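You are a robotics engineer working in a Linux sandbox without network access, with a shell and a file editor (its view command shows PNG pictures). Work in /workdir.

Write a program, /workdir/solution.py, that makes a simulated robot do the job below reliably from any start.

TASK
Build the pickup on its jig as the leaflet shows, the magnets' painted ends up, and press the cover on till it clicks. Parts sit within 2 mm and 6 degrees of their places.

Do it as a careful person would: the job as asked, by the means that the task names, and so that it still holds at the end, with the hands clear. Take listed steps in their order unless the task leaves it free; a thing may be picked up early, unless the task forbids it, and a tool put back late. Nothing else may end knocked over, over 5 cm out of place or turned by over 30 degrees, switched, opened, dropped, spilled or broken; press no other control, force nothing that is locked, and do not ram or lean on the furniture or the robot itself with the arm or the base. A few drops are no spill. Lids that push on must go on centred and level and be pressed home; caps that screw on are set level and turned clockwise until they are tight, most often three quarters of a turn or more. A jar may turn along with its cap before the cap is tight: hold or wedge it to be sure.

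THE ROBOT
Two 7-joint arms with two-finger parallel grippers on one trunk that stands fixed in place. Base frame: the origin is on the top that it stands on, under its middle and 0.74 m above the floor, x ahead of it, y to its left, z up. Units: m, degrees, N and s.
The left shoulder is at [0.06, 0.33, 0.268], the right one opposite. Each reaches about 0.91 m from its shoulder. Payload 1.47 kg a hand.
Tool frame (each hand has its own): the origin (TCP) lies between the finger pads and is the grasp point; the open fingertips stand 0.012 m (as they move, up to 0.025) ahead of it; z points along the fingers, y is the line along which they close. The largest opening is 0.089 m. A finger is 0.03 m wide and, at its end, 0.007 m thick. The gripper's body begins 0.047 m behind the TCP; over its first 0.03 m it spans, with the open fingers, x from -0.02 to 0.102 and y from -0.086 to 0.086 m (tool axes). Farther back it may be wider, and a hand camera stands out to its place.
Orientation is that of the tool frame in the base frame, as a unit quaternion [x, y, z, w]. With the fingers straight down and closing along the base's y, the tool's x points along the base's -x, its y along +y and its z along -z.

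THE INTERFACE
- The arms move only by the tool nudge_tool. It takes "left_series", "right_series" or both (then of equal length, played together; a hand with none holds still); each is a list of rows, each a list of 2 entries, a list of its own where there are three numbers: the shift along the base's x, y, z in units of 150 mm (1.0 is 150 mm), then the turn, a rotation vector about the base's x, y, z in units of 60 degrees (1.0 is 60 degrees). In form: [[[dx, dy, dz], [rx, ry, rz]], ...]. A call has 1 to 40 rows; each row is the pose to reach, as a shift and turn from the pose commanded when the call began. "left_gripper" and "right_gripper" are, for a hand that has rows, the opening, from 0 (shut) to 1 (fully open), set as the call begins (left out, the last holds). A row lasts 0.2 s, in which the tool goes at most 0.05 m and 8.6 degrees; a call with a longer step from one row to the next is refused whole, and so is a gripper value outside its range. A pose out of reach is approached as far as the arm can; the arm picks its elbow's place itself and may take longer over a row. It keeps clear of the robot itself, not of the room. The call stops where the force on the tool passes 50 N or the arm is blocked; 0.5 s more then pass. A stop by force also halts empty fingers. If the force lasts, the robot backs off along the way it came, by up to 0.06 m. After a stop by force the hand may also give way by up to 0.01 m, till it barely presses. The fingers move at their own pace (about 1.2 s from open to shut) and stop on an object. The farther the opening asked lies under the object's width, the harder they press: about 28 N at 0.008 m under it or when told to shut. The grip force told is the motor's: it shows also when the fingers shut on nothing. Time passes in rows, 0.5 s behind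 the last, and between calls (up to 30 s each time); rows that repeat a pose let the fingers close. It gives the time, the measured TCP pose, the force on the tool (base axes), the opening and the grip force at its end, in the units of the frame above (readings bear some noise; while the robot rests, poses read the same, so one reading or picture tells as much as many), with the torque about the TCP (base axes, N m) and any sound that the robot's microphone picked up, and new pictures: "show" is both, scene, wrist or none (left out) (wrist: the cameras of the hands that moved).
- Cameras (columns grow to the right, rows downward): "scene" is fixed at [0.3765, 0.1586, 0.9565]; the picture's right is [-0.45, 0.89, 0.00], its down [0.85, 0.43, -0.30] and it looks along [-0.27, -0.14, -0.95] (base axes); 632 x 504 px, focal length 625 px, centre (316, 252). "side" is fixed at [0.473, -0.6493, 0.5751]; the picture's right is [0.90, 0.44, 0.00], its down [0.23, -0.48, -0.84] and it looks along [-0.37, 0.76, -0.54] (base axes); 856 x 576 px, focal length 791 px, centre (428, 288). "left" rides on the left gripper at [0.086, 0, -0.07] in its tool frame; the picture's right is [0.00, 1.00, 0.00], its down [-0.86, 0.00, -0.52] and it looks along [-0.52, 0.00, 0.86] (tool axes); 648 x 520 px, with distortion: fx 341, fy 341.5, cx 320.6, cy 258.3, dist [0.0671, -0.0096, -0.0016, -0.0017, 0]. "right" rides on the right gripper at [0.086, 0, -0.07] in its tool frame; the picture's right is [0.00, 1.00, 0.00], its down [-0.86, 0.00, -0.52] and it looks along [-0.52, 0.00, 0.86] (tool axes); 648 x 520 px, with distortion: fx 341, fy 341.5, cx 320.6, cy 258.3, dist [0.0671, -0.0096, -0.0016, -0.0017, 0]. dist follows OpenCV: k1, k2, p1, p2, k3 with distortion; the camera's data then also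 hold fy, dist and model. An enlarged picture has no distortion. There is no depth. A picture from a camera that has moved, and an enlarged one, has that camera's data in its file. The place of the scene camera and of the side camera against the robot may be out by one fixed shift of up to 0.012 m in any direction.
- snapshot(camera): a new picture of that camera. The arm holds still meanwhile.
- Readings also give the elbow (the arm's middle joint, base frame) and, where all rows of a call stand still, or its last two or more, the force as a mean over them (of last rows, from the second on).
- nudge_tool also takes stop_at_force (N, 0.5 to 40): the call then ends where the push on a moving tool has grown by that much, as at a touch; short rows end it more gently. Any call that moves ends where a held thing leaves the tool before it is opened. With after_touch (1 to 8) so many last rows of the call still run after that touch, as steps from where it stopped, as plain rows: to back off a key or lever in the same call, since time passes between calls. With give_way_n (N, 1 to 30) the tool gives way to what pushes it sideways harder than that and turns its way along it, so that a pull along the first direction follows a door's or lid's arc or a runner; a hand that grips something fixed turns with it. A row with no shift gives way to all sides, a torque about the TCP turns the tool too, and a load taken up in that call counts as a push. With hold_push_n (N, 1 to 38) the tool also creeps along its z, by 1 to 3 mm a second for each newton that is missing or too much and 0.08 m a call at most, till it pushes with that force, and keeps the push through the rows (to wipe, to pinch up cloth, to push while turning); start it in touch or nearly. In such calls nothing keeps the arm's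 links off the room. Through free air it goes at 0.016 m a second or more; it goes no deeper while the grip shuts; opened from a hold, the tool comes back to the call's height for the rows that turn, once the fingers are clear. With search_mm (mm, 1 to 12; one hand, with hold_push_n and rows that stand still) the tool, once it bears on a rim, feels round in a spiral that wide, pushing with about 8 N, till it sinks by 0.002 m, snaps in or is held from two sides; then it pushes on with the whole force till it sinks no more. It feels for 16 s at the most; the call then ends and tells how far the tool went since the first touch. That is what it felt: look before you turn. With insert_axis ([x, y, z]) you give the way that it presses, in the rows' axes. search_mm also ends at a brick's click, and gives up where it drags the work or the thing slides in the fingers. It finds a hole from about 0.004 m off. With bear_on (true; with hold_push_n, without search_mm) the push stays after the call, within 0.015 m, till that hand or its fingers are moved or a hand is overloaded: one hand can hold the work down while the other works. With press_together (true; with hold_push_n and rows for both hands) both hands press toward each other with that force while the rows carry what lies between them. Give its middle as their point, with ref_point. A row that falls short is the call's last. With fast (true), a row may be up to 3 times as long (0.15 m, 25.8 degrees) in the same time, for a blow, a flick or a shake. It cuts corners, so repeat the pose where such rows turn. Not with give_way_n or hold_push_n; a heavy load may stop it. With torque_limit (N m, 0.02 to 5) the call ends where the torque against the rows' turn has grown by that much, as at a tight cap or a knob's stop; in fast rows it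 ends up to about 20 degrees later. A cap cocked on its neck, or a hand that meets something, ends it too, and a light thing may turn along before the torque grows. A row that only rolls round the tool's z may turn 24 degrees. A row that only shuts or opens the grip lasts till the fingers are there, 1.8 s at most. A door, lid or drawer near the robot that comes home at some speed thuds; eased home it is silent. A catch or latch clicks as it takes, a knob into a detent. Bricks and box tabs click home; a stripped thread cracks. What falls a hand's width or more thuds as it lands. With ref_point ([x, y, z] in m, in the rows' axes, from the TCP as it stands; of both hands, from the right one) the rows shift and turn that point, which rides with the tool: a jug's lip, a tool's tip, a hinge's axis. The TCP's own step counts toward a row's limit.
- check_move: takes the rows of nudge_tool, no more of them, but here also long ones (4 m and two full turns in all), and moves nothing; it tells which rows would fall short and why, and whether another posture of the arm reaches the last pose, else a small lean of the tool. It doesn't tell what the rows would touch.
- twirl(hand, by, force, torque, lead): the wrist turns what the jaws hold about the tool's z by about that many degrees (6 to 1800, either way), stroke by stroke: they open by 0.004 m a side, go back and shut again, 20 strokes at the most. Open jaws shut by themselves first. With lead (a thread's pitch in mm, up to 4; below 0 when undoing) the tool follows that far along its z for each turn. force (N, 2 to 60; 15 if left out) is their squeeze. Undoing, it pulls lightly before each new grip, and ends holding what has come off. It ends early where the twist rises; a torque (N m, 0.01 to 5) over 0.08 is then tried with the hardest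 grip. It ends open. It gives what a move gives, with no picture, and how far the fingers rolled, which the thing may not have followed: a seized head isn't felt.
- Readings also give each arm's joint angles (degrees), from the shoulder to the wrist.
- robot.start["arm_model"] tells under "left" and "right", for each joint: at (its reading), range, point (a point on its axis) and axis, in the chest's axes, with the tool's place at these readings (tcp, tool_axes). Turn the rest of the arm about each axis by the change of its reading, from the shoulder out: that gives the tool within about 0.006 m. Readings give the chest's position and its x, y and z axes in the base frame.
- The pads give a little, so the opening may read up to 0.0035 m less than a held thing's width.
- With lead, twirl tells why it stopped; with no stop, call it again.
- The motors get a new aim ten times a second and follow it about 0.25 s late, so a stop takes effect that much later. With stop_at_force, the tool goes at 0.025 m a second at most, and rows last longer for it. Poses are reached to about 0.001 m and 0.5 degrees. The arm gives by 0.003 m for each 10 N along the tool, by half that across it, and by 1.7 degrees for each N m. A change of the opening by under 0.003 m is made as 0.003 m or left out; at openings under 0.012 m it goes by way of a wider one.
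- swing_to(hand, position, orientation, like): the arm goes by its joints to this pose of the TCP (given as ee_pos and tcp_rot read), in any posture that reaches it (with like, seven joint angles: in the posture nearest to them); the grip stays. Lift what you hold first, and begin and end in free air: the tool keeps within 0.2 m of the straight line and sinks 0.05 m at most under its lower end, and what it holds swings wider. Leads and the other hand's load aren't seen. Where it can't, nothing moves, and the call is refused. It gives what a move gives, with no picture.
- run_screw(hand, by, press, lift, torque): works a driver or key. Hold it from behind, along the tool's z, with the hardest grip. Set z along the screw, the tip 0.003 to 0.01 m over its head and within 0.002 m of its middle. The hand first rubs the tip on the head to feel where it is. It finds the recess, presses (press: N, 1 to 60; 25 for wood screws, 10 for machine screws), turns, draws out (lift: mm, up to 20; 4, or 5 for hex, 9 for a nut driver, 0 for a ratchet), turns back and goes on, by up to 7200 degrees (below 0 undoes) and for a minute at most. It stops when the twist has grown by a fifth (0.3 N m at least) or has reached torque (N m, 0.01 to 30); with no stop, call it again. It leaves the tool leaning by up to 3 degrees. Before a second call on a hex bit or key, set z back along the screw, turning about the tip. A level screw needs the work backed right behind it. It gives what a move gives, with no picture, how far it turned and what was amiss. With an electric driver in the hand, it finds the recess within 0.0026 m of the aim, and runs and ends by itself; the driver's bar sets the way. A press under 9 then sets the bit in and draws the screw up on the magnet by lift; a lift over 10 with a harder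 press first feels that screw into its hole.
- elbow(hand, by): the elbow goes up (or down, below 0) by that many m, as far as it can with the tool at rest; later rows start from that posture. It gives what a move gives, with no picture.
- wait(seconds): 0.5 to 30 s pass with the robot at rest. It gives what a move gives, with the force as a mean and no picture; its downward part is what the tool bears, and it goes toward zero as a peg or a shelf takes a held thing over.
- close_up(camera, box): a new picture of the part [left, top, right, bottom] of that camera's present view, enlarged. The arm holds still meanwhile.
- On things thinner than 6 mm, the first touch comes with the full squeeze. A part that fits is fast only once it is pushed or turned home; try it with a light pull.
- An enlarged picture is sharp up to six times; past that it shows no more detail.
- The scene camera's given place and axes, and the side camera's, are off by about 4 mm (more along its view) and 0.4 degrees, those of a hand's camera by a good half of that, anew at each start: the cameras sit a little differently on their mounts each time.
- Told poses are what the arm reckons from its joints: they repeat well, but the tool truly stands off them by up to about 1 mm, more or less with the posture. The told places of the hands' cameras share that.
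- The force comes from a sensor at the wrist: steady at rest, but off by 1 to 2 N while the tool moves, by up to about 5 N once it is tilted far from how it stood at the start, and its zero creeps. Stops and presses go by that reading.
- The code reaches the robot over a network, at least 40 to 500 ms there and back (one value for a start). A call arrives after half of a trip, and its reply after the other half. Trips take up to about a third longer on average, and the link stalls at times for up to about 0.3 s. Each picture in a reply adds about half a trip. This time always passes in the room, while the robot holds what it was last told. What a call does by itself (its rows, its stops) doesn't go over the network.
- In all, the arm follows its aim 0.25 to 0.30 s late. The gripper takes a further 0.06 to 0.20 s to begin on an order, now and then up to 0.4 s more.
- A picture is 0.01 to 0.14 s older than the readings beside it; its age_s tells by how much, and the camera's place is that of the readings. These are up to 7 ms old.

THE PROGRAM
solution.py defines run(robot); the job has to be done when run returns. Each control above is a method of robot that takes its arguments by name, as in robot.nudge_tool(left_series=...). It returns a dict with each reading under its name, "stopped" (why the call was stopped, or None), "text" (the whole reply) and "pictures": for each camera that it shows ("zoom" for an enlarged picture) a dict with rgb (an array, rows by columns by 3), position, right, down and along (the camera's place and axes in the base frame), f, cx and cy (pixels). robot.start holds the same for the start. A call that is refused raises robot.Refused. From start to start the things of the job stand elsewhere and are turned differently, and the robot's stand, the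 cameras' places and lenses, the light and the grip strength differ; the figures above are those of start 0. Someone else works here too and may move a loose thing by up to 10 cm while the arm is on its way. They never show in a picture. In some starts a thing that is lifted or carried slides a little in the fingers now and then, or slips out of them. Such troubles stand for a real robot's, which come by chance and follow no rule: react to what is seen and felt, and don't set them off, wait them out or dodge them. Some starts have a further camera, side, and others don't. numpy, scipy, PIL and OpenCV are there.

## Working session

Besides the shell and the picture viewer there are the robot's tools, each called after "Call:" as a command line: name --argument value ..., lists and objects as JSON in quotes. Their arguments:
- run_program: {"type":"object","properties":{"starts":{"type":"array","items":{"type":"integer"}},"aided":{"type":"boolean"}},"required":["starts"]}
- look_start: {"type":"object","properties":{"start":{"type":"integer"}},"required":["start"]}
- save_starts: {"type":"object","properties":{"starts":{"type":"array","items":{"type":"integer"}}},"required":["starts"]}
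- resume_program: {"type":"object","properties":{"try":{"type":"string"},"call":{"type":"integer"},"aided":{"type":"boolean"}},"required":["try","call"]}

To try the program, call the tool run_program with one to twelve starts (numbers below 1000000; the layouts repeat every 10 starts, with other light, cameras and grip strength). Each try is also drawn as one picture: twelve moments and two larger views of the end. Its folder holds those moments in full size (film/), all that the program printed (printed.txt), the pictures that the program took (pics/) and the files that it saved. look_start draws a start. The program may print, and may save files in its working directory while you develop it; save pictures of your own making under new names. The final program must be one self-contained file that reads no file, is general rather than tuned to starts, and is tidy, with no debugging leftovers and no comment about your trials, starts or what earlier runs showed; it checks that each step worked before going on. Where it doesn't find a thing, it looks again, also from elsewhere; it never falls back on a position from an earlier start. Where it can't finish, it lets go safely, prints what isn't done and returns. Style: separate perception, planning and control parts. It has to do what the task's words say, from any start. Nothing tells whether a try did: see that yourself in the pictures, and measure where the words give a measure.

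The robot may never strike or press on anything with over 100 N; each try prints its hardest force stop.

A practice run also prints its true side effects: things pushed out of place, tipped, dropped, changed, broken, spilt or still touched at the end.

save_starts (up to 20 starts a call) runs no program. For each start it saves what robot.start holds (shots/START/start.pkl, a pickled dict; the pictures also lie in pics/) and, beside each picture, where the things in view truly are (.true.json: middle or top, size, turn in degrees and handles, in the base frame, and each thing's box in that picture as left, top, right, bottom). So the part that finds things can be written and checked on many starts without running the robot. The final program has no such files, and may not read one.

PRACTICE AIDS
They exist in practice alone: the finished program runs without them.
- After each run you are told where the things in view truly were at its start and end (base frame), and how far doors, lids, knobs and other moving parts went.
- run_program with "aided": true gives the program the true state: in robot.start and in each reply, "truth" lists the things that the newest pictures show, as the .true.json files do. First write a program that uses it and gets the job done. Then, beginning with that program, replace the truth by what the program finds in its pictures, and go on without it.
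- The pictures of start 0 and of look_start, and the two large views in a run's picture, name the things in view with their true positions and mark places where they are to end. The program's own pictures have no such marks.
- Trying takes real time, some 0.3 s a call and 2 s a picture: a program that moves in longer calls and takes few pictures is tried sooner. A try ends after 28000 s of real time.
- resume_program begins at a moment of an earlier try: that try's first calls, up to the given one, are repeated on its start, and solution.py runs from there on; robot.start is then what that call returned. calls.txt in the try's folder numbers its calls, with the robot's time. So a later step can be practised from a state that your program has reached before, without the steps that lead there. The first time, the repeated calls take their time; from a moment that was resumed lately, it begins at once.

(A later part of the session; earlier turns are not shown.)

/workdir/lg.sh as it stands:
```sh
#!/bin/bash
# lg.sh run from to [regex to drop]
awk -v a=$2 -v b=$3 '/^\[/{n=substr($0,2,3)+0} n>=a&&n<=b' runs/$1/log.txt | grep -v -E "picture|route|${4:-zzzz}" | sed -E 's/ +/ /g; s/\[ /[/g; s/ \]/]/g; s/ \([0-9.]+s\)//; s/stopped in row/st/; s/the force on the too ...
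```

View /workdir/pics/c.png

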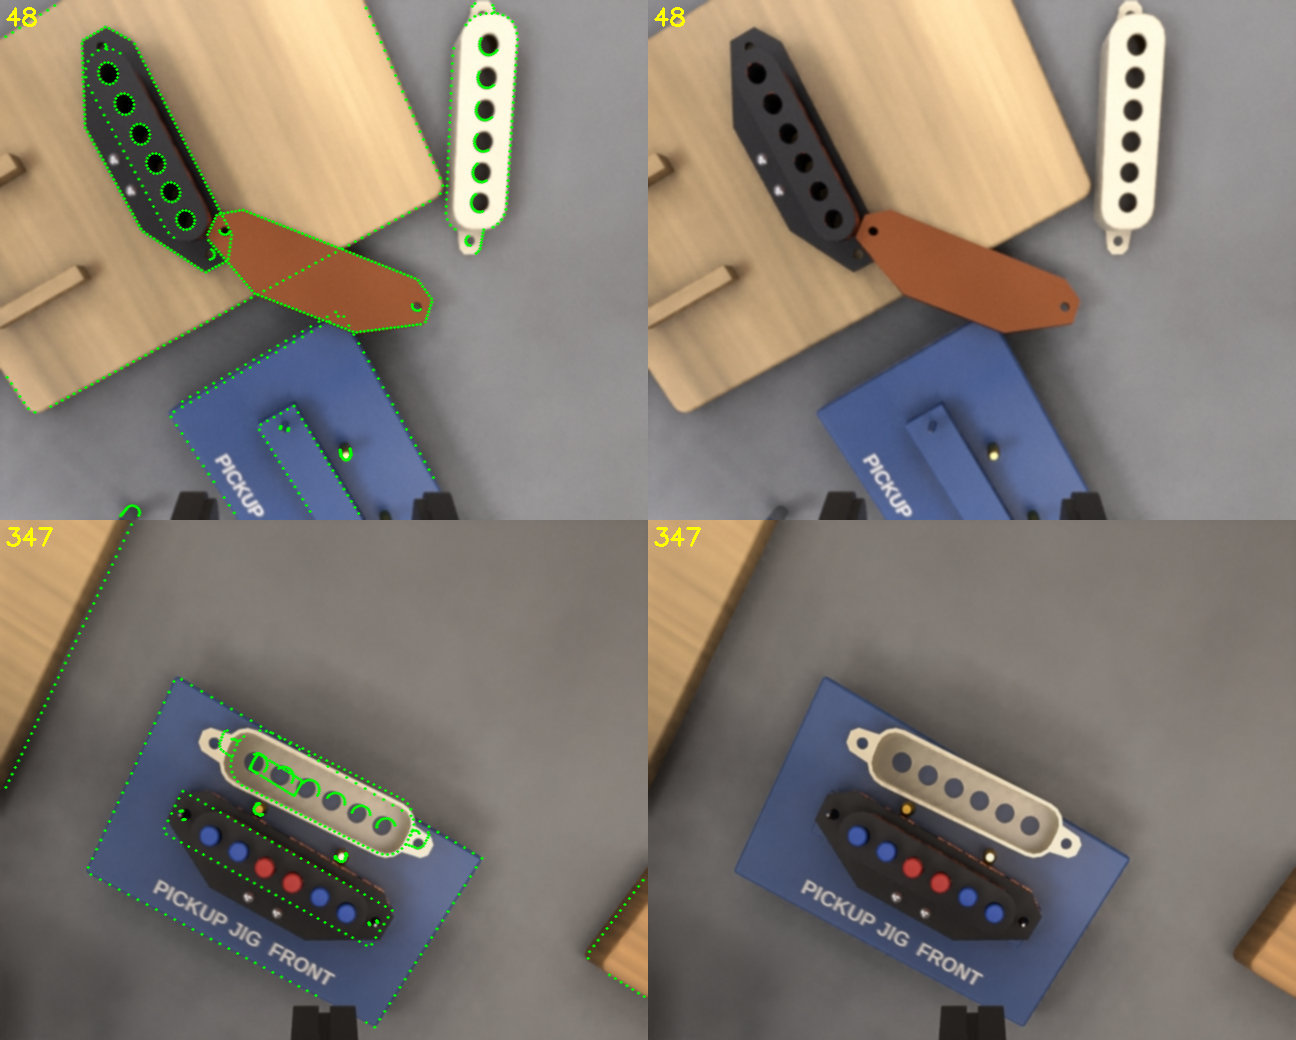

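```bash
cd /workdir && cat t41.py | head -20; python3 t41.py 2>&1 | tail -5; ./lg.sh 027_start35 118 128 "^ <|review|true_m|explore" | cut -c1-170;  ./lg.sh 027_start29 204 211 "^ <|review|true_m|explore" | cut -c1-170; grep '!!!!' runs/024_start9/log.txt | cut -c1-120
```

```text
# things that turn up at a new place away from the jig and from the hands
exec(open('lib.py').read())
import os
for d in sorted(glob.glob('runs/0*')):
    if not os.path.exists(d+'/rec.pkl') or int(d[5:8])<int(sys.argv[1]): continue
    try: S,L=pickle.load(open(d+'/rec.pkl','rb'))
    except Exception: continue
    rd=dict(S); known=[(x['name'],np.array(x['centre'])*1e3) for x in S.get('truth',[]) if 'centre' in x]; out=[]
    for k,(n,kw,r) in enumerate(L,1):
        if not isinstance(r,dict): continue
        rd.update(r)
        for x in r.get('truth') or []:
            if 'centre' not in x: continue
            c=np.array(x['centre'])*1e3; same=[p for nm,p in known if nm==x['name']]
            if same and min(np.linalg.norm(p-c) for p in same)<4: continue
            jig=[p for nm,p in known if nm=='pickup jig']
            if any(np.linalg.norm(c-1e3*np.array(rd[h+'_ee_pos']))<50 for h in HANDS) or (jig and x['name']!='pickup jig' and np.linalg.norm((c-jig[0])[:2])<30): continue
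            cap={'red-tipped pole magnet':2,'blue-tipped pole magnet':4}.get(x['name'],1)
            if len(same)>=cap: out.append(f"{k} {x['name'][:14]} {c.round()} t{x.get('tilt')} from {min(same,key=lambda p:np.linalg.norm(p-c)).round()}")
            known.append((x['name'],c))
Traceback (most recent call last):
  File "/workdir/t41.py", line 5, in <module>
    if not os.path.exists(d+'/rec.pkl') or int(d[5:8])<int(sys.argv[1]): continue
                                                           ~~~~~~~~^^^
IndexError: list index out of range
[118 199] swing l [316.9 49.2 829.5] w 40.0 F [0.3 0.3 -0.1] [68 -3 -30 31 18 96 14] dq 1 
[119 200] swing l [345.2 -238.2 527.2] w 40.0 F [0.3 0.6 -0.2] [74 21 -19 51 11 81 42] dq 2 
[120 202] swing l [225.9 -309.7 121.9] w 40.0 F [0.2 0.5 0.9] [78 44 -4 71 3 65 73] dq 1 
[121 204] nudge l [225.1 -308.1 120.7] w 13.1 F [-0.2 0.6 -0.1] [78 44 -4 72 3 65 73] 
 <rack [183.2 -330.6 0.] y89 t0.2 s1.00/0.92 err[-0.7 -0.6 -0.5] tt0>
 <red ma [213. -308.1 0.] y89 t0.0 s0.95/1.00 err[-1. -0.1 0.] tt0>
 <blue m [151.2 -347. -0.] y89 t0.0 s1.00/0.38 err[-1.8 -0. -0.5] tt0>
 <blue m [137.5 -381.6 -0.] y89 t0.0 s0.98/1.00 err[-1.5 -0.6 -0.5] tt0>
 <blue m [183.3 -318.7 10.] y89 t0.0 s0.92/0.38 err[-0.7 -0.7 -0.5] tt0>
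 <blue m [279.5 -289.9 0.] y89 t0.0 s0.94/1.00 err[-0.5 0.1 -0.5] tt0>
[122 204] follow_up <opt left c66 [225. -308.4 39.7] lean0 yaw-1 g14 [78 44 -4 71 3 65 72]>
[123 208] nudge l [225.2 -308.2 121.] w 13.1 F [0.1 0. -0.2] [78 44 -4 72 3 65 73] 
[124 209] nudge l [225.4 -308.6 61.9] w 13.1 F [-0.2 -0.1 0.4] [78 48 -3 74 3 58 73] 
[125 209] measure <red ma [212.4 -308.4 0.] y89 t0.0 s0.88/1.00 err[-1.6 -0.4 0.] tt0>
[125 209] follow_up <opt left c66 [224.4 -308.6 39.7] lean0 yaw-1 g14 [78 44 -4 71 3 65 73]>
[126 211] nudge l [224.4 -308.8 58.7] w 13.1 F [-0.1 0.3 -0.2] [78 48 -3 74 3 58 73] 
[127 214] nudge l [224.3 -308.8 42.5] w 13.1 F [0.1 0.3 0.4] [78 50 -3 75 3 56 73] stop_at_force=4 st 10 (left hand): touch
[127 214] !!!! red magnet in hole 4: the fingers met something on their way down
[127 214] plan_pick <opt right c98 [219.9 -308.5 41.] lean40 yaw179 g29 [72 -39 -70 152 -21 86 -148]>
[128 217] nudge l [224.5 -308.1 121.3] w 13.1 F [0. 0. -0.1] [78 44 -3 72 2 65 73] 
[204 309] nudge l [161.9 -268.1 120.] w 12.8 F [0.8 -0.3 -0.9] [66 39 7 81 22 70 63] 
 <rack [178.1 -280.2 -0.] y90 t0.3 s0.98/0.92 err[1.1 -0.2 -0.5] tt0>
 <blue m [145.4 -268.2 -0.] y90 t0.0 s1.00/0.69 err[0.4 -0.2 -0.5] tt0>
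[205 309] follow_up <opt left c130 [146.8 -268.2 39.] lean27 yaw0 g27 [66 39 8 81 22 70 63]>
[206 311] nudge l [160.2 -268.5 120.1] w 12.8 F [1. -0.5 -1.] [66 39 7 81 22 70 63] 
[207 312] nudge l [155.4 -268.5 61.9] w 12.8 F [1.2 -0.5 -0.5] [66 44 8 84 23 63 61] 
[208 312] measure <blue m [142.9 -268.5 0.] y90 t0.0 s0.78/0.64 err[-2.1 -0.5 -0.5] tt0>
[208 312] follow_up <opt left c130 [144.3 -268.5 39.] lean27 yaw0 g27 [66 39 8 81 22 69 63]>
[209 314] nudge l [151.7 -268.4 58.] w 12.8 F [0.7 -0.6 -1.] [67 44 8 84 23 62 61] 
[210 315] nudge l [150.5 -268.4 53.] w 12.8 F [0.9 -1. -0.8] [67 44 8 84 23 62 61] stop_at_force=4 left hand out of reach, approached as far as the arm can: row 5 (row 5:
[210 315] !!!! blue magnet in hole 6: the fingers met something on their way down
[210 315] plan_pick <opt left c160 [150.3 -268.5 38.] lean40 yaw-180 g29 [60 46 11 74 30 78 -122]>
[211 319] nudge l [161.2 -267.7 118.7] w 12.8 F [0.7 -0.4 -1.4] [66 39 8 81 22 70 63] 
[103   160] !!!! red magnet in hole 4: stopped in row 3 (left hand): the held thing left the tool; the commanded pose is
[169   281] !!!! blue magnet in hole 2: stopped (left hand): the held thing left the tool; the commanded pose is now the
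[247   409] !!!! blue magnet in hole 1: the left hand fell short of its pose
[283   466] !!!! blue magnet in hole 6: the left hand fell short of its pose
[300   492] !!!! blue magnet in hole 6: the left hand fell short of its pose
[317   518] !!!! blue magnet in hole 6: the right hand fell short of its pose
[400   635] !!!! real 1022 cpu 117 sim 635.1
```

```bash
cd /workdir; wc -l src/*.py; cat src/a_geometry.py src/b_models.py
```

```text
  170 src/a_geometry.py
  309 src/b_models.py
  181 src/c_see.py
  152 src/c_see2.py
  153 src/c_see3.py
  139 src/d_arm.py
  285 src/e_plan.py
  141 src/f_control.py
  438 src/g_job.py
 1968 total
"""Builds a single-coil pickup on its jig: base plate, bobbin, six pole magnets, cover.

Lengths are in millimetres and angles in degrees; poses are 4 x 4 matrices in the base frame.
The parts of this file: geometry, models of the things, perception, planning, control, the job.
"""
import heapq
import itertools
from dataclasses import dataclass, field, replace
from functools import cache

import cv2
import numpy as np
from scipy.spatial.transform import Rotation

HANDS = ("left", "right")
UP = np.array([0.0, 0.0, 1.0])


class Trouble(Exception):
    """A step did not work out; the job may look again and try once more."""


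class Impasse(Exception):
    """The job cannot go on."""


class Refusal(Trouble):
    """The robot would not make a move, and has not moved."""


# ======================================================================================
# Geometry
# ======================================================================================

def unit(v):
    v = np.asarray(v, float)
    return v / np.maximum(np.linalg.norm(v, axis=-1, keepdims=True), 1e-12)


def spin(axis, degrees):
    """Rotation matrices about the x, y or z axis, for one angle or an array of them."""
    a = np.radians(degrees)
    k = "xyz".index(axis)
    i, j = (k + 1) % 3, (k + 2) % 3
    R = np.zeros(np.shape(a) + (3, 3))
    R[..., k, k] = 1.0
    R[..., i, i] = R[..., j, j] = np.cos(a)
    R[..., j, i] = np.sin(a)
    R[..., i, j] = -np.sin(a)
    return R


def rigid(position=(0, 0, 0), R=None):
    T = np.eye(4)
    T[:3, 3] = position
    if R is not None:
        T[:3, :3] = R
    return T


def flat(x, y, z, yaw):
    return rigid((x, y, z), spin("z", yaw))


def inverse(T):
    return rigid(-T[:3, :3].T @ T[:3, 3], T[:3, :3].T)


def carried(T, points):
    return np.asarray(points, float) @ T[:3, :3].T + T[:3, 3]


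def shifted(T, shift):
    return rigid(T[:3, 3] + shift, T[:3, :3])


def raised(T, height):
    return shifted(T, UP * height)


def twist(v):
    """The pose for six numbers: a shift and a rotation vector."""
    return rigid(v[:3], Rotation.from_rotvec(v[3:], degrees=True).as_matrix())


def untwist(T):
    return np.r_[T[:3, 3], Rotation.from_matrix(T[:3, :3]).as_rotvec(degrees=True)]


def gap(A, B):
    """Shift and rotation vector, in base axes, that take pose A to pose B."""
    return np.r_[B[:3, 3] - A[:3, 3], untwist(rigid(R=B[:3, :3] @ A[:3, :3].T))[3:]]


def angle_between(a, b):
    return float(np.degrees(np.arccos(np.clip(unit(a) @ unit(b), -1, 1))))


def heading(v):
    return float(np.degrees(np.arctan2(v[1], v[0])))


def level_direction(degrees):
    return spin("z", degrees)[:, 0]


def wrapped(degrees):
    return (degrees + 180.0) % 360.0 - 180.0


def axes_from(z, x_hint):
    """Rotation with that z axis and its x axis as near to the hint as can be."""
    z = unit(z)
    y = unit(np.cross(z, x_hint))
    return np.column_stack([np.cross(y, z), y, z])


def fingers_down(yaw, lean=0.0):
    """Tool rotation with the camera towards yaw; a positive lean takes the wrist that way too."""
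    return axes_from(-UP, level_direction(yaw)) @ spin("y", -lean)


def rectangle(length, width, x=0.0, y=0.0):
    return np.array([[-1, -1], [1, -1], [1, 1], [-1, 1]]) * [length / 2, width / 2] + [x, y]


def circle(radius, x=0.0, y=0.0, corners=16):
    return radius * spin("z", np.arange(corners) * 360 / corners)[:, :2, 0] + [x, y]


def rounded(length, width, radius):
    """Outline of a rectangle with round corners."""
    arcs = [centre + radius * spin("z", start + np.linspace(4, 86, 5))[:, :2, 0]
            for centre, start in zip(rectangle(length - 2 * radius, width - 2 * radius), (180, 270, 0, 90))]
    return np.vstack(arcs)


def wall_normals(outline):
    sides = np.roll(outline, -1, 0) - outline
    return unit(sides[:, ::-1] * [1, -1])


class Solid:
    """A convex prism: an anticlockwise outline, from one height to another in a frame of its own."""

    def __init__(self, outline, low, high, pose=np.eye(4)):
        self.outline, self.low, self.high, self.pose = outline, low, high, pose
        self.normals = wall_normals(outline)
        self.offsets = (self.normals * outline).sum(1)

    @property
    def top(self):
        return self.pose[2, 3] + self.high

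    def placed(self, T):
        return Solid(self.outline, self.low, self.high, T @ self.pose)

    def distance(self, points):
        p = carried(inverse(self.pose), points)
        aside = (p[..., :2] @ self.normals.T - self.offsets).max(-1)
        above = np.maximum(p[..., 2] - self.high, self.low - p[..., 2])
        return np.hypot(np.maximum(aside, 0), np.maximum(above, 0)) + np.minimum(np.maximum(aside, above), 0)

    def hides(self, points, eye, grown=-0.3):
        """Which points have this solid between themselves and the eye."""
        planes = np.vstack([np.c_[self.normals, np.zeros(len(self.normals))], UP, -UP]) @ self.pose[:3, :3].T
        room = np.r_[self.offsets, self.high, -self.low] + grown - (points - self.pose[:3, 3]) @ planes.T
        rate = (eye - points) @ planes.T
        crossing = room / np.where(np.abs(rate) < 1e-9, 1e-9, rate)
        return np.where(rate < 0, crossing, 0).max(-1) < np.where(rate >= 0, crossing, 1).min(-1)


# ======================================================================================
# Models: what the things look like and how they can be held
# ======================================================================================

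# Directions in log-colour space in which a thing differs from what lies round it.
ANY, BRIGHT, DARK = np.zeros(3), unit([1, 1, 1]), unit([-1, -1, -1])
BLUE, RED, WOOD = unit([-1, 0, 1]), unit([1, -1, 0]), unit([1, 0, -1])
COPPER = np.array([RED, BRIGHT])  # either, as it may catch the light


def edge_samples(points, tangents, left_faces, right_faces, tone):
    """Rows of (point, tangent, normals of the two faces that meet there, tone, other tone).

    A sample shows where just one of its faces looks at the camera.
    """
    return np.stack(np.broadcast_arrays(points, tangents, left_faces, right_faces, *np.broadcast_to(tone, (2, 3))), 1)


def rim(outline, z, tone, spacing, kind="top"):
    """Samples round an outline: the skyline of a 'top', the near side of a 'foot', or 'all' of it."""
    sides = np.roll(outline, -1, 0) - outline
    lengths = np.linalg.norm(sides, axis=1)
    ends, count = np.cumsum(lengths), int(lengths.sum() / spacing)
    way = (np.arange(count) + 0.5) * ends[-1] / count
    i = np.searchsorted(ends, way)
    points = outline[i] + sides[i] * (1 - (ends[i] - way) / lengths[i])[:, None]
    tangents = np.c_[unit(sides[i]), np.zeros(count)]
    wall = np.cross(tangents, UP)
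    faces = {"top": (UP, wall), "foot": (wall, -UP), "all": (UP, -UP)}[kind]
    return edge_samples(np.c_[points, np.full(count, z)], tangents, *faces, tone)


def flanks(outline, heights, tone):
    """Samples on the upright edges of a prism."""
    walls = np.c_[wall_normals(outline), np.zeros(len(outline))]
    return np.vstack([edge_samples(np.c_[outline, np.full(len(outline), z)], UP, np.roll(walls, 1, 0), walls, tone)
                      for z in heights])


def hole(radius, x, z, tone, spacing=1.2, kind="top"):
    return rim(circle(radius, x, corners=32)[::-1], z, tone, spacing, kind)


def moved_edges(edges, T):
    moved = edges.copy()
    moved[:, :4] = edges[:, :4] @ T[:3, :3].T
    moved[:, 0] += T[:3, 3]
    return moved


def tip_reach(opening):
    """How far the fingertips stand ahead of the TCP."""
    return np.sqrt(55.0 ** 2 - (opening / 2 - 9) ** 2) - 30


@dataclass(eq=False)
class Grasp:
    tool: np.ndarray  # the tool's pose in the thing's frame
    width: float  # between the fingers
    cost: float
    sink: float = 0.0  # how much deeper the fingertips may go, to touch what the thing lies on

    @property
    def jaws(self):
        """The openings of the fingers while they hold the thing and while they go round it."""
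        return self.width, self.width + (7 if self.width < 10 else 10)


def grasp(point, width, R, offset=0.0, inset=0.0, cost=0.0, sink=0.0):
    """The grasp that brings a point of the thing to a spot of the pads, offset from their middle, inset from their end."""
    return Grasp(rigid(point - R @ [offset, 0, tip_reach(width) - inset], R), width, cost, sink)


def leaning_cost(lean):
    return (0.8 if lean > 0 else 0.4) * abs(lean) + 0.08 * max(abs(lean) - 30, 0) ** 2


def bar_grasps(width, y, levels, aside):
    """Grasps across a long part, at its middle or some way aside, with the fingertips at one of the levels."""
    return [grasp(np.array([x, y, level]), width, fingers_down(facing, lean), 9 * np.sign(lean),
                  cost=8 * rank + 1.5 * leaning_cost(lean) + 16 * (x != 0))
            for rank, level in enumerate(levels) for x in (0, -aside, aside)
            for facing in (0, 180) for lean in (0, -12, 12, -24, 24, -36, -45)]


def end_grasps(length, level):
    """Grasps on a long part from end to end."""
    return [grasp(UP * level, length, fingers_down(facing, lean), 9 * np.sign(lean), cost=60 + 1.5 * leaning_cost(lean))
            for facing in (90, -90) for lean in (0, -12, 12, -24, 24, -36)]


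def pin_grasps(width, top):
    """Grasps on the top of a standing pin."""
    upright = [(7, 0, offset, cost) for offset, cost in ((0, 0), (-8, 5), (8, 5), (-12, 14), (12, 14))]
    leaning = [(depth, lean, offset * np.sign(lean), cost + leaning_cost(lean)) for lean in (-15, 15, -27, 27, -40, -50)
               for depth, offset, cost in ((7, 11, 5), (7, 14, 22), (6, 3, 18), (4, 12, 45), (6, -5, 28), (5.5, -11, 40))]
    return [grasp(UP * (top - depth), width, fingers_down(0, lean), offset, cost=cost)
            for depth, lean, offset, cost in upright + leaning]


def lying_grasps(width, top):
    """Grasps on a pin that lies with its x axis down: across its top end, or end to end, which only serves to move it."""
    across = grasp(UP * (top - 3.5), width, fingers_down(0, -90), -11.5, 2.6, sink=5)
    return [across] + [grasp(UP * top / 2, top, fingers_down(0, -90) @ spin("z", turn + skew), offset, 2.6, 30 + abs(skew), 5)
                       for turn in (90, -90) for skew in (0, -10, 10, -20, 20) for offset in (0, -8, 8, -11, 11)]


@dataclass(eq=False)
class Shape:
    """A kind of thing. Its frame has x along its length, z up and its origin in its foot."""
    name: str
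    tone: np.ndarray
    level: float  # the height of its plainest edges
    solids: list
    edges: np.ndarray
    turns: tuple = (0,)  # turns about z that leave it looking the same
    grasps: list = field(default_factory=list)
    lying_grasps: list = field(default_factory=list)
    proof: float = 0.55  # the support that tells it from look-alikes

    @property
    def height(self):
        return max(solid.high for solid in self.solids)


@dataclass(eq=False)
class Thing:
    shape: Shape
    pose: np.ndarray
    support: float = 1.0  # the share of its edges in sight that the pictures bore out
    sight: float = 1.0  # the share of its edges that were in sight

    @property
    def merit(self):
        return self.support * np.sqrt(self.sight)

    @property
    def solids(self):
        return [solid.placed(self.pose) for solid in self.shape.solids]

    @property
    def middle(self):
        return carried(self.pose, UP * self.shape.height / 2)

    @property
    def cap(self):
        return carried(self.pose, UP * self.shape.level)

    @property
    def tilt(self):
        return angle_between(self.pose[:3, 2], UP)

    @property
    def lies(self):
        return self.tilt > 45

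    @property
    def corners(self):
        return carried(self.pose, [(x, y, z) for solid in self.shape.solids for x, y in solid.outline
                                   for z in (solid.low, solid.high)])

    @property
    def way_out(self):
        """The shift that takes fingers that are round it clear of it."""
        return 34 * UP if self.lies else 22 * self.pose[:3, 2]

    def grasps(self):
        """Yields (tool pose, grasp) for all ways of taking it."""
        if self.lies:
            yield from ((self.pose @ g.tool, g) for g in self.shape.lying_grasps)
        else:
            yield from ((self.pose @ flat(0, 0, 0, turn) @ g.tool, g) for g in self.shape.grasps for turn in self.shape.turns)


PIN_X, PIN_TOP, POLE_X, POLE_RADIUS = 39.0, 38.0, (np.arange(6) - 2.5) * 10.45, 3.1
PEDESTAL_TOP, PLATE_THICKNESS, BOBBIN_HEIGHT, COVER_SEAT = 27.4, 1.6, 15.0, 31.3
FLANGE = np.array([[20, -19], [44, -5], [44, 5], [36, 11], [-36, 11], [-44, 5], [-44, -5], [-20, -19]], float)


def jig_shape():
    base, pedestal = rectangle(130, 80), rectangle(87.6, 16.5, y=-1.5)
    solids = [Solid(base, 0, 17.8), Solid(pedestal, 17.8, PEDESTAL_TOP)]
    edges = [rim(base, 17.6, BLUE, 4), rim(base, 0, BLUE, 4, "foot"), rim(rectangle(128.4, 79.6), 17.6, BRIGHT, 4, "foot"),
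             rim(pedestal, PEDESTAL_TOP, ANY, 3), rim(pedestal, PEDESTAL_TOP - 0.2, BRIGHT, 3, "foot")]
    for s in (-1, 1):
        post, pin = circle(2, 17 * s, 14.6), circle(1.5, PIN_X * s)
        solids += [Solid(post, 17.8, 30.8), Solid(pin, PEDESTAL_TOP, PIN_TOP - 2)]
        edges += [rim(circle(1.55, 17 * s, 14.6), 30.6, WOOD, 0.6), flanks(post, np.linspace(21, 30, 8), WOOD),
                  flanks(pin, np.linspace(31, 35, 4), ANY)]
    return Shape("jig", BLUE, 17.6, solids, np.vstack(edges))


def plate_shape():
    top = PLATE_THICKNESS
    edges = [rim(FLANGE, top, COPPER, 1.5), rim(FLANGE, 0, COPPER, 1.5, "foot")]
    edges += [hole(1.9, PIN_X * s, top, COPPER, 0.8) for s in (-1, 1)]
    flush = [grasp(np.array([x, -4, 0.5]), 30.0, fingers_down(facing), cost=150, sink=5) for x in (0, -7, 7) for facing in (0, 180)]
    return Shape("base plate", COPPER, top, [Solid(FLANGE, 0, top)], np.vstack(edges),
                 grasps=bar_grasps(30.0, -4, [-1.5], 7) + flush, proof=0.8)


def bobbin_shape():
    top = rounded(67, 16, 7.99)
    edges = [rim(FLANGE, 2, DARK, 1.5), rim(FLANGE, 0, DARK, 1.5, "foot"), rim(top, BOBBIN_HEIGHT, DARK, 2.5)]
    edges += [hole(3.3, x, BOBBIN_HEIGHT, BRIGHT, kind="all") for x in POLE_X]
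    edges += [hole(1.9, PIN_X * s, 2, ANY, 0.8) for s in (-1, 1)]
    return Shape("bobbin", DARK, 2.0, [Solid(FLANGE, 0, 2), Solid(top, 2, BOBBIN_HEIGHT)], np.vstack(edges),
                 grasps=bar_grasps(16.0, 0, [7, 10], 14) + end_grasps(67.0, 10.5))


def cover_shape():
    body = rounded(71.5, 20, 8)
    ears = np.array([[42.5, -4], [44, -2.5], [44, 2.5], [42.5, 4], [35, 5], [-35, 5], [-42.5, 4], [-44, 2.5],
                     [-44, -2.5], [-42.5, -4], [-35, -5], [35, -5]], float)
    edges = [rim(body, 13.3, BRIGHT, 2), rim(body, 0, BRIGHT, 2.5, "foot"), rim(ears, 1.5, BRIGHT, 1.2)]
    edges += [hole(3.45, x, 14, BRIGHT, 0.8) for x in POLE_X] + [hole(1.9, PIN_X * s, 1.5, BRIGHT, 0.8) for s in (-1, 1)]
    return Shape("cover", BRIGHT, 14.0, [Solid(body, 0, 14), Solid(ears, 0, 1.5)], np.vstack(edges), (0, 180),
                 bar_grasps(19.7, 0, [6, 9.7], 14) + end_grasps(71.3, 8.5), proof=0.75)


def magnet_shape(name, tone, length):
    body, cap = circle(POLE_RADIUS, corners=32), circle(POLE_RADIUS + 0.05, corners=32)
    edges = [rim(body, length - 0.45, tone, 0.6), rim(cap, length - 3.25, tone, 0.6, "foot"),
             flanks(cap, np.linspace(length - 3.0, length - 0.8, 5), tone),
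             flanks(body, np.arange(1, length - 4, 1.0), ANY), rim(body, 0.2, ANY, 0.9, "foot")]
    return Shape(name, tone, length - 1.4, [Solid(circle(POLE_RADIUS, corners=12), 0, length)], np.vstack(edges),
                 tuple(range(0, 360, 15)), pin_grasps(6.3, length), lying_grasps(6.3, length))


def slab_shape(name, length, width, height, holes=(), grasps=()):
    outline = rounded(length, width, 4)
    edges = [rim(outline, height - 0.5, WOOD, 3), rim(outline, 0, WOOD, 3, "foot")]
    edges += [hole(3.6, x, height, BRIGHT, 2) for x in holes]
    return Shape(name, WOOD, height, [Solid(outline, 0, height)], np.vstack(edges), (0, 180), list(grasps))


JIG, PLATE, BOBBIN, COVER = jig_shape(), plate_shape(), bobbin_shape(), cover_shape()
RED_MAGNET, BLUE_MAGNET = magnet_shape("red magnet", RED, 22.0), magnet_shape("blue magnet", BLUE, 19.0)
MAGNETS = (RED_MAGNET, BLUE_MAGNET)
RACK_HOLES, RACK_FLOOR = (np.arange(6) - 2.5) * 24, 10.0
RACK = slab_shape("rack", 160, 50, 17, RACK_HOLES, bar_grasps(50.0, 0, [7], 60))
BOARD = slab_shape("board", 120, 190, 9)


def touches(shape):
    """Ways of pressing on the middle of a part with the fingertips; on the cover they straddle the magnets."""
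    opening = 10.0 if shape is COVER else 0.0
    turns, sides = (shape.turns, (0, -4, 4)) if shape in MAGNETS else ((0, 180), (0,))
    return [grasp(UP * shape.height + side * level_direction(turn + 90), opening, fingers_down(turn, lean), 15 * np.sign(lean),
                  cost=abs(side) + 30 * (lean != 0) + leaning_cost(lean))
            for turn in turns for side in sides for lean in (0, -12, 12, -24, 24, -36)]


def leaflet_shape():
    """The leaflet leans back, towards +y, from its foot line."""
    back = rigid(R=spin("x", 54))
    face = rectangle(420, 328, y=164)
    stand = Solid(np.array([[0, 0], [200, 0], [193, 265]], float), -212, 212, rigid(R=spin("z", 90) @ spin("x", 90)))
    edges = moved_edges(rim(face, 0, BRIGHT, 5, "all"), back)
    return Shape("leaflet", BRIGHT, 2.0, [stand], edges[edges[:, 0, 2] < 120])


LEAFLET = leaflet_shape()


def finger_shape(opening):
    """The two fingers in the tool frame, with the lines that bound them as the hand's camera sees them."""
    w, tip = opening / 2, tip_reach(opening)
    lines = [((16, 7, -14), (16, 7, -4)), ((14.8, 6.4, -1.2), (14.8, 2.7, -1.2)), ((11, 0, -2.3), (-11, 0, -2.3)),
             ((-13.8, 0, -6), (-13.8, 0, -30)), ((8.5, 13.8, -28), (8.5, 13.8, -13)), ((7, 13.1, -10.8), (7, 9.5, -10.8))]
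    solids, edges = [], []
    for s in (-1, 1):
        solids += [Solid(rectangle(31, 7, y=s * (w + 3.5)), tip - 46, tip),
                   Solid(rectangle(17, 7, y=s * (w + 10.5)), tip - 46, tip - 9),
                   Solid(rectangle(40, 40, y=s * (w + 24)), tip - 90, tip - 36)]
        for line in lines:
            start, end = ((np.array(line) + [0, w, tip]) * [1, s, 1])[::-s]
            edges.append(edge_samples(np.linspace(start, end, 12), unit(end - start), UP, -UP, DARK))
    return Shape("fingers", DARK, tip, solids, np.vstack(edges))


@dataclass(eq=False)
class Step:
    """A part and its seat in the jig's frame. Lifts are heights of the part above its seat."""
    name: str
    shape: Shape
    seat: np.ndarray
    mouth: float  # the lift at which it meets what it goes on or into
    caught: float  # under this lift it is surely on or in
    aim: float  # the lift down to which the hand takes it


BOBBIN_SEAT = PEDESTAL_TOP + PLATE_THICKNESS
POLES = [(2, RED_MAGNET), (3, RED_MAGNET), (1, BLUE_MAGNET), (4, BLUE_MAGNET), (0, BLUE_MAGNET), (5, BLUE_MAGNET)]
STEPS = [Step("base plate", PLATE, flat(0, 0, PEDESTAL_TOP, 0), PIN_TOP - PEDESTAL_TOP, 7.0, -0.5),
         Step("bobbin", BOBBIN, flat(0, 0, BOBBIN_SEAT, 0), PIN_TOP - BOBBIN_SEAT, 4.0, -0.5),
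         *[Step(f"{shape.name} in hole {i + 1}", shape, flat(POLE_X[i], 0, BOBBIN_SEAT, 0), BOBBIN_HEIGHT, 10.5, 7.0)
           for i, shape in POLES],
         Step("cover", COVER, flat(0, 0, COVER_SEAT, 0), BOBBIN_SEAT + RED_MAGNET.height - COVER_SEAT, 4.0, 0.0)]


@cache
def assembly_shape(count, unproven):
    """The jig with the parts of the first so many steps on it; so many more may be there and hide them."""
    solids = JIG.solids + [solid.placed(step.seat) for step in STEPS[:count + unproven] for solid in step.shape.solids]
    edges = [JIG.edges] + [moved_edges(step.shape.edges, step.seat) for step in STEPS[:count]]
    return replace(JIG, solids=solids, edges=np.vstack(edges))
```

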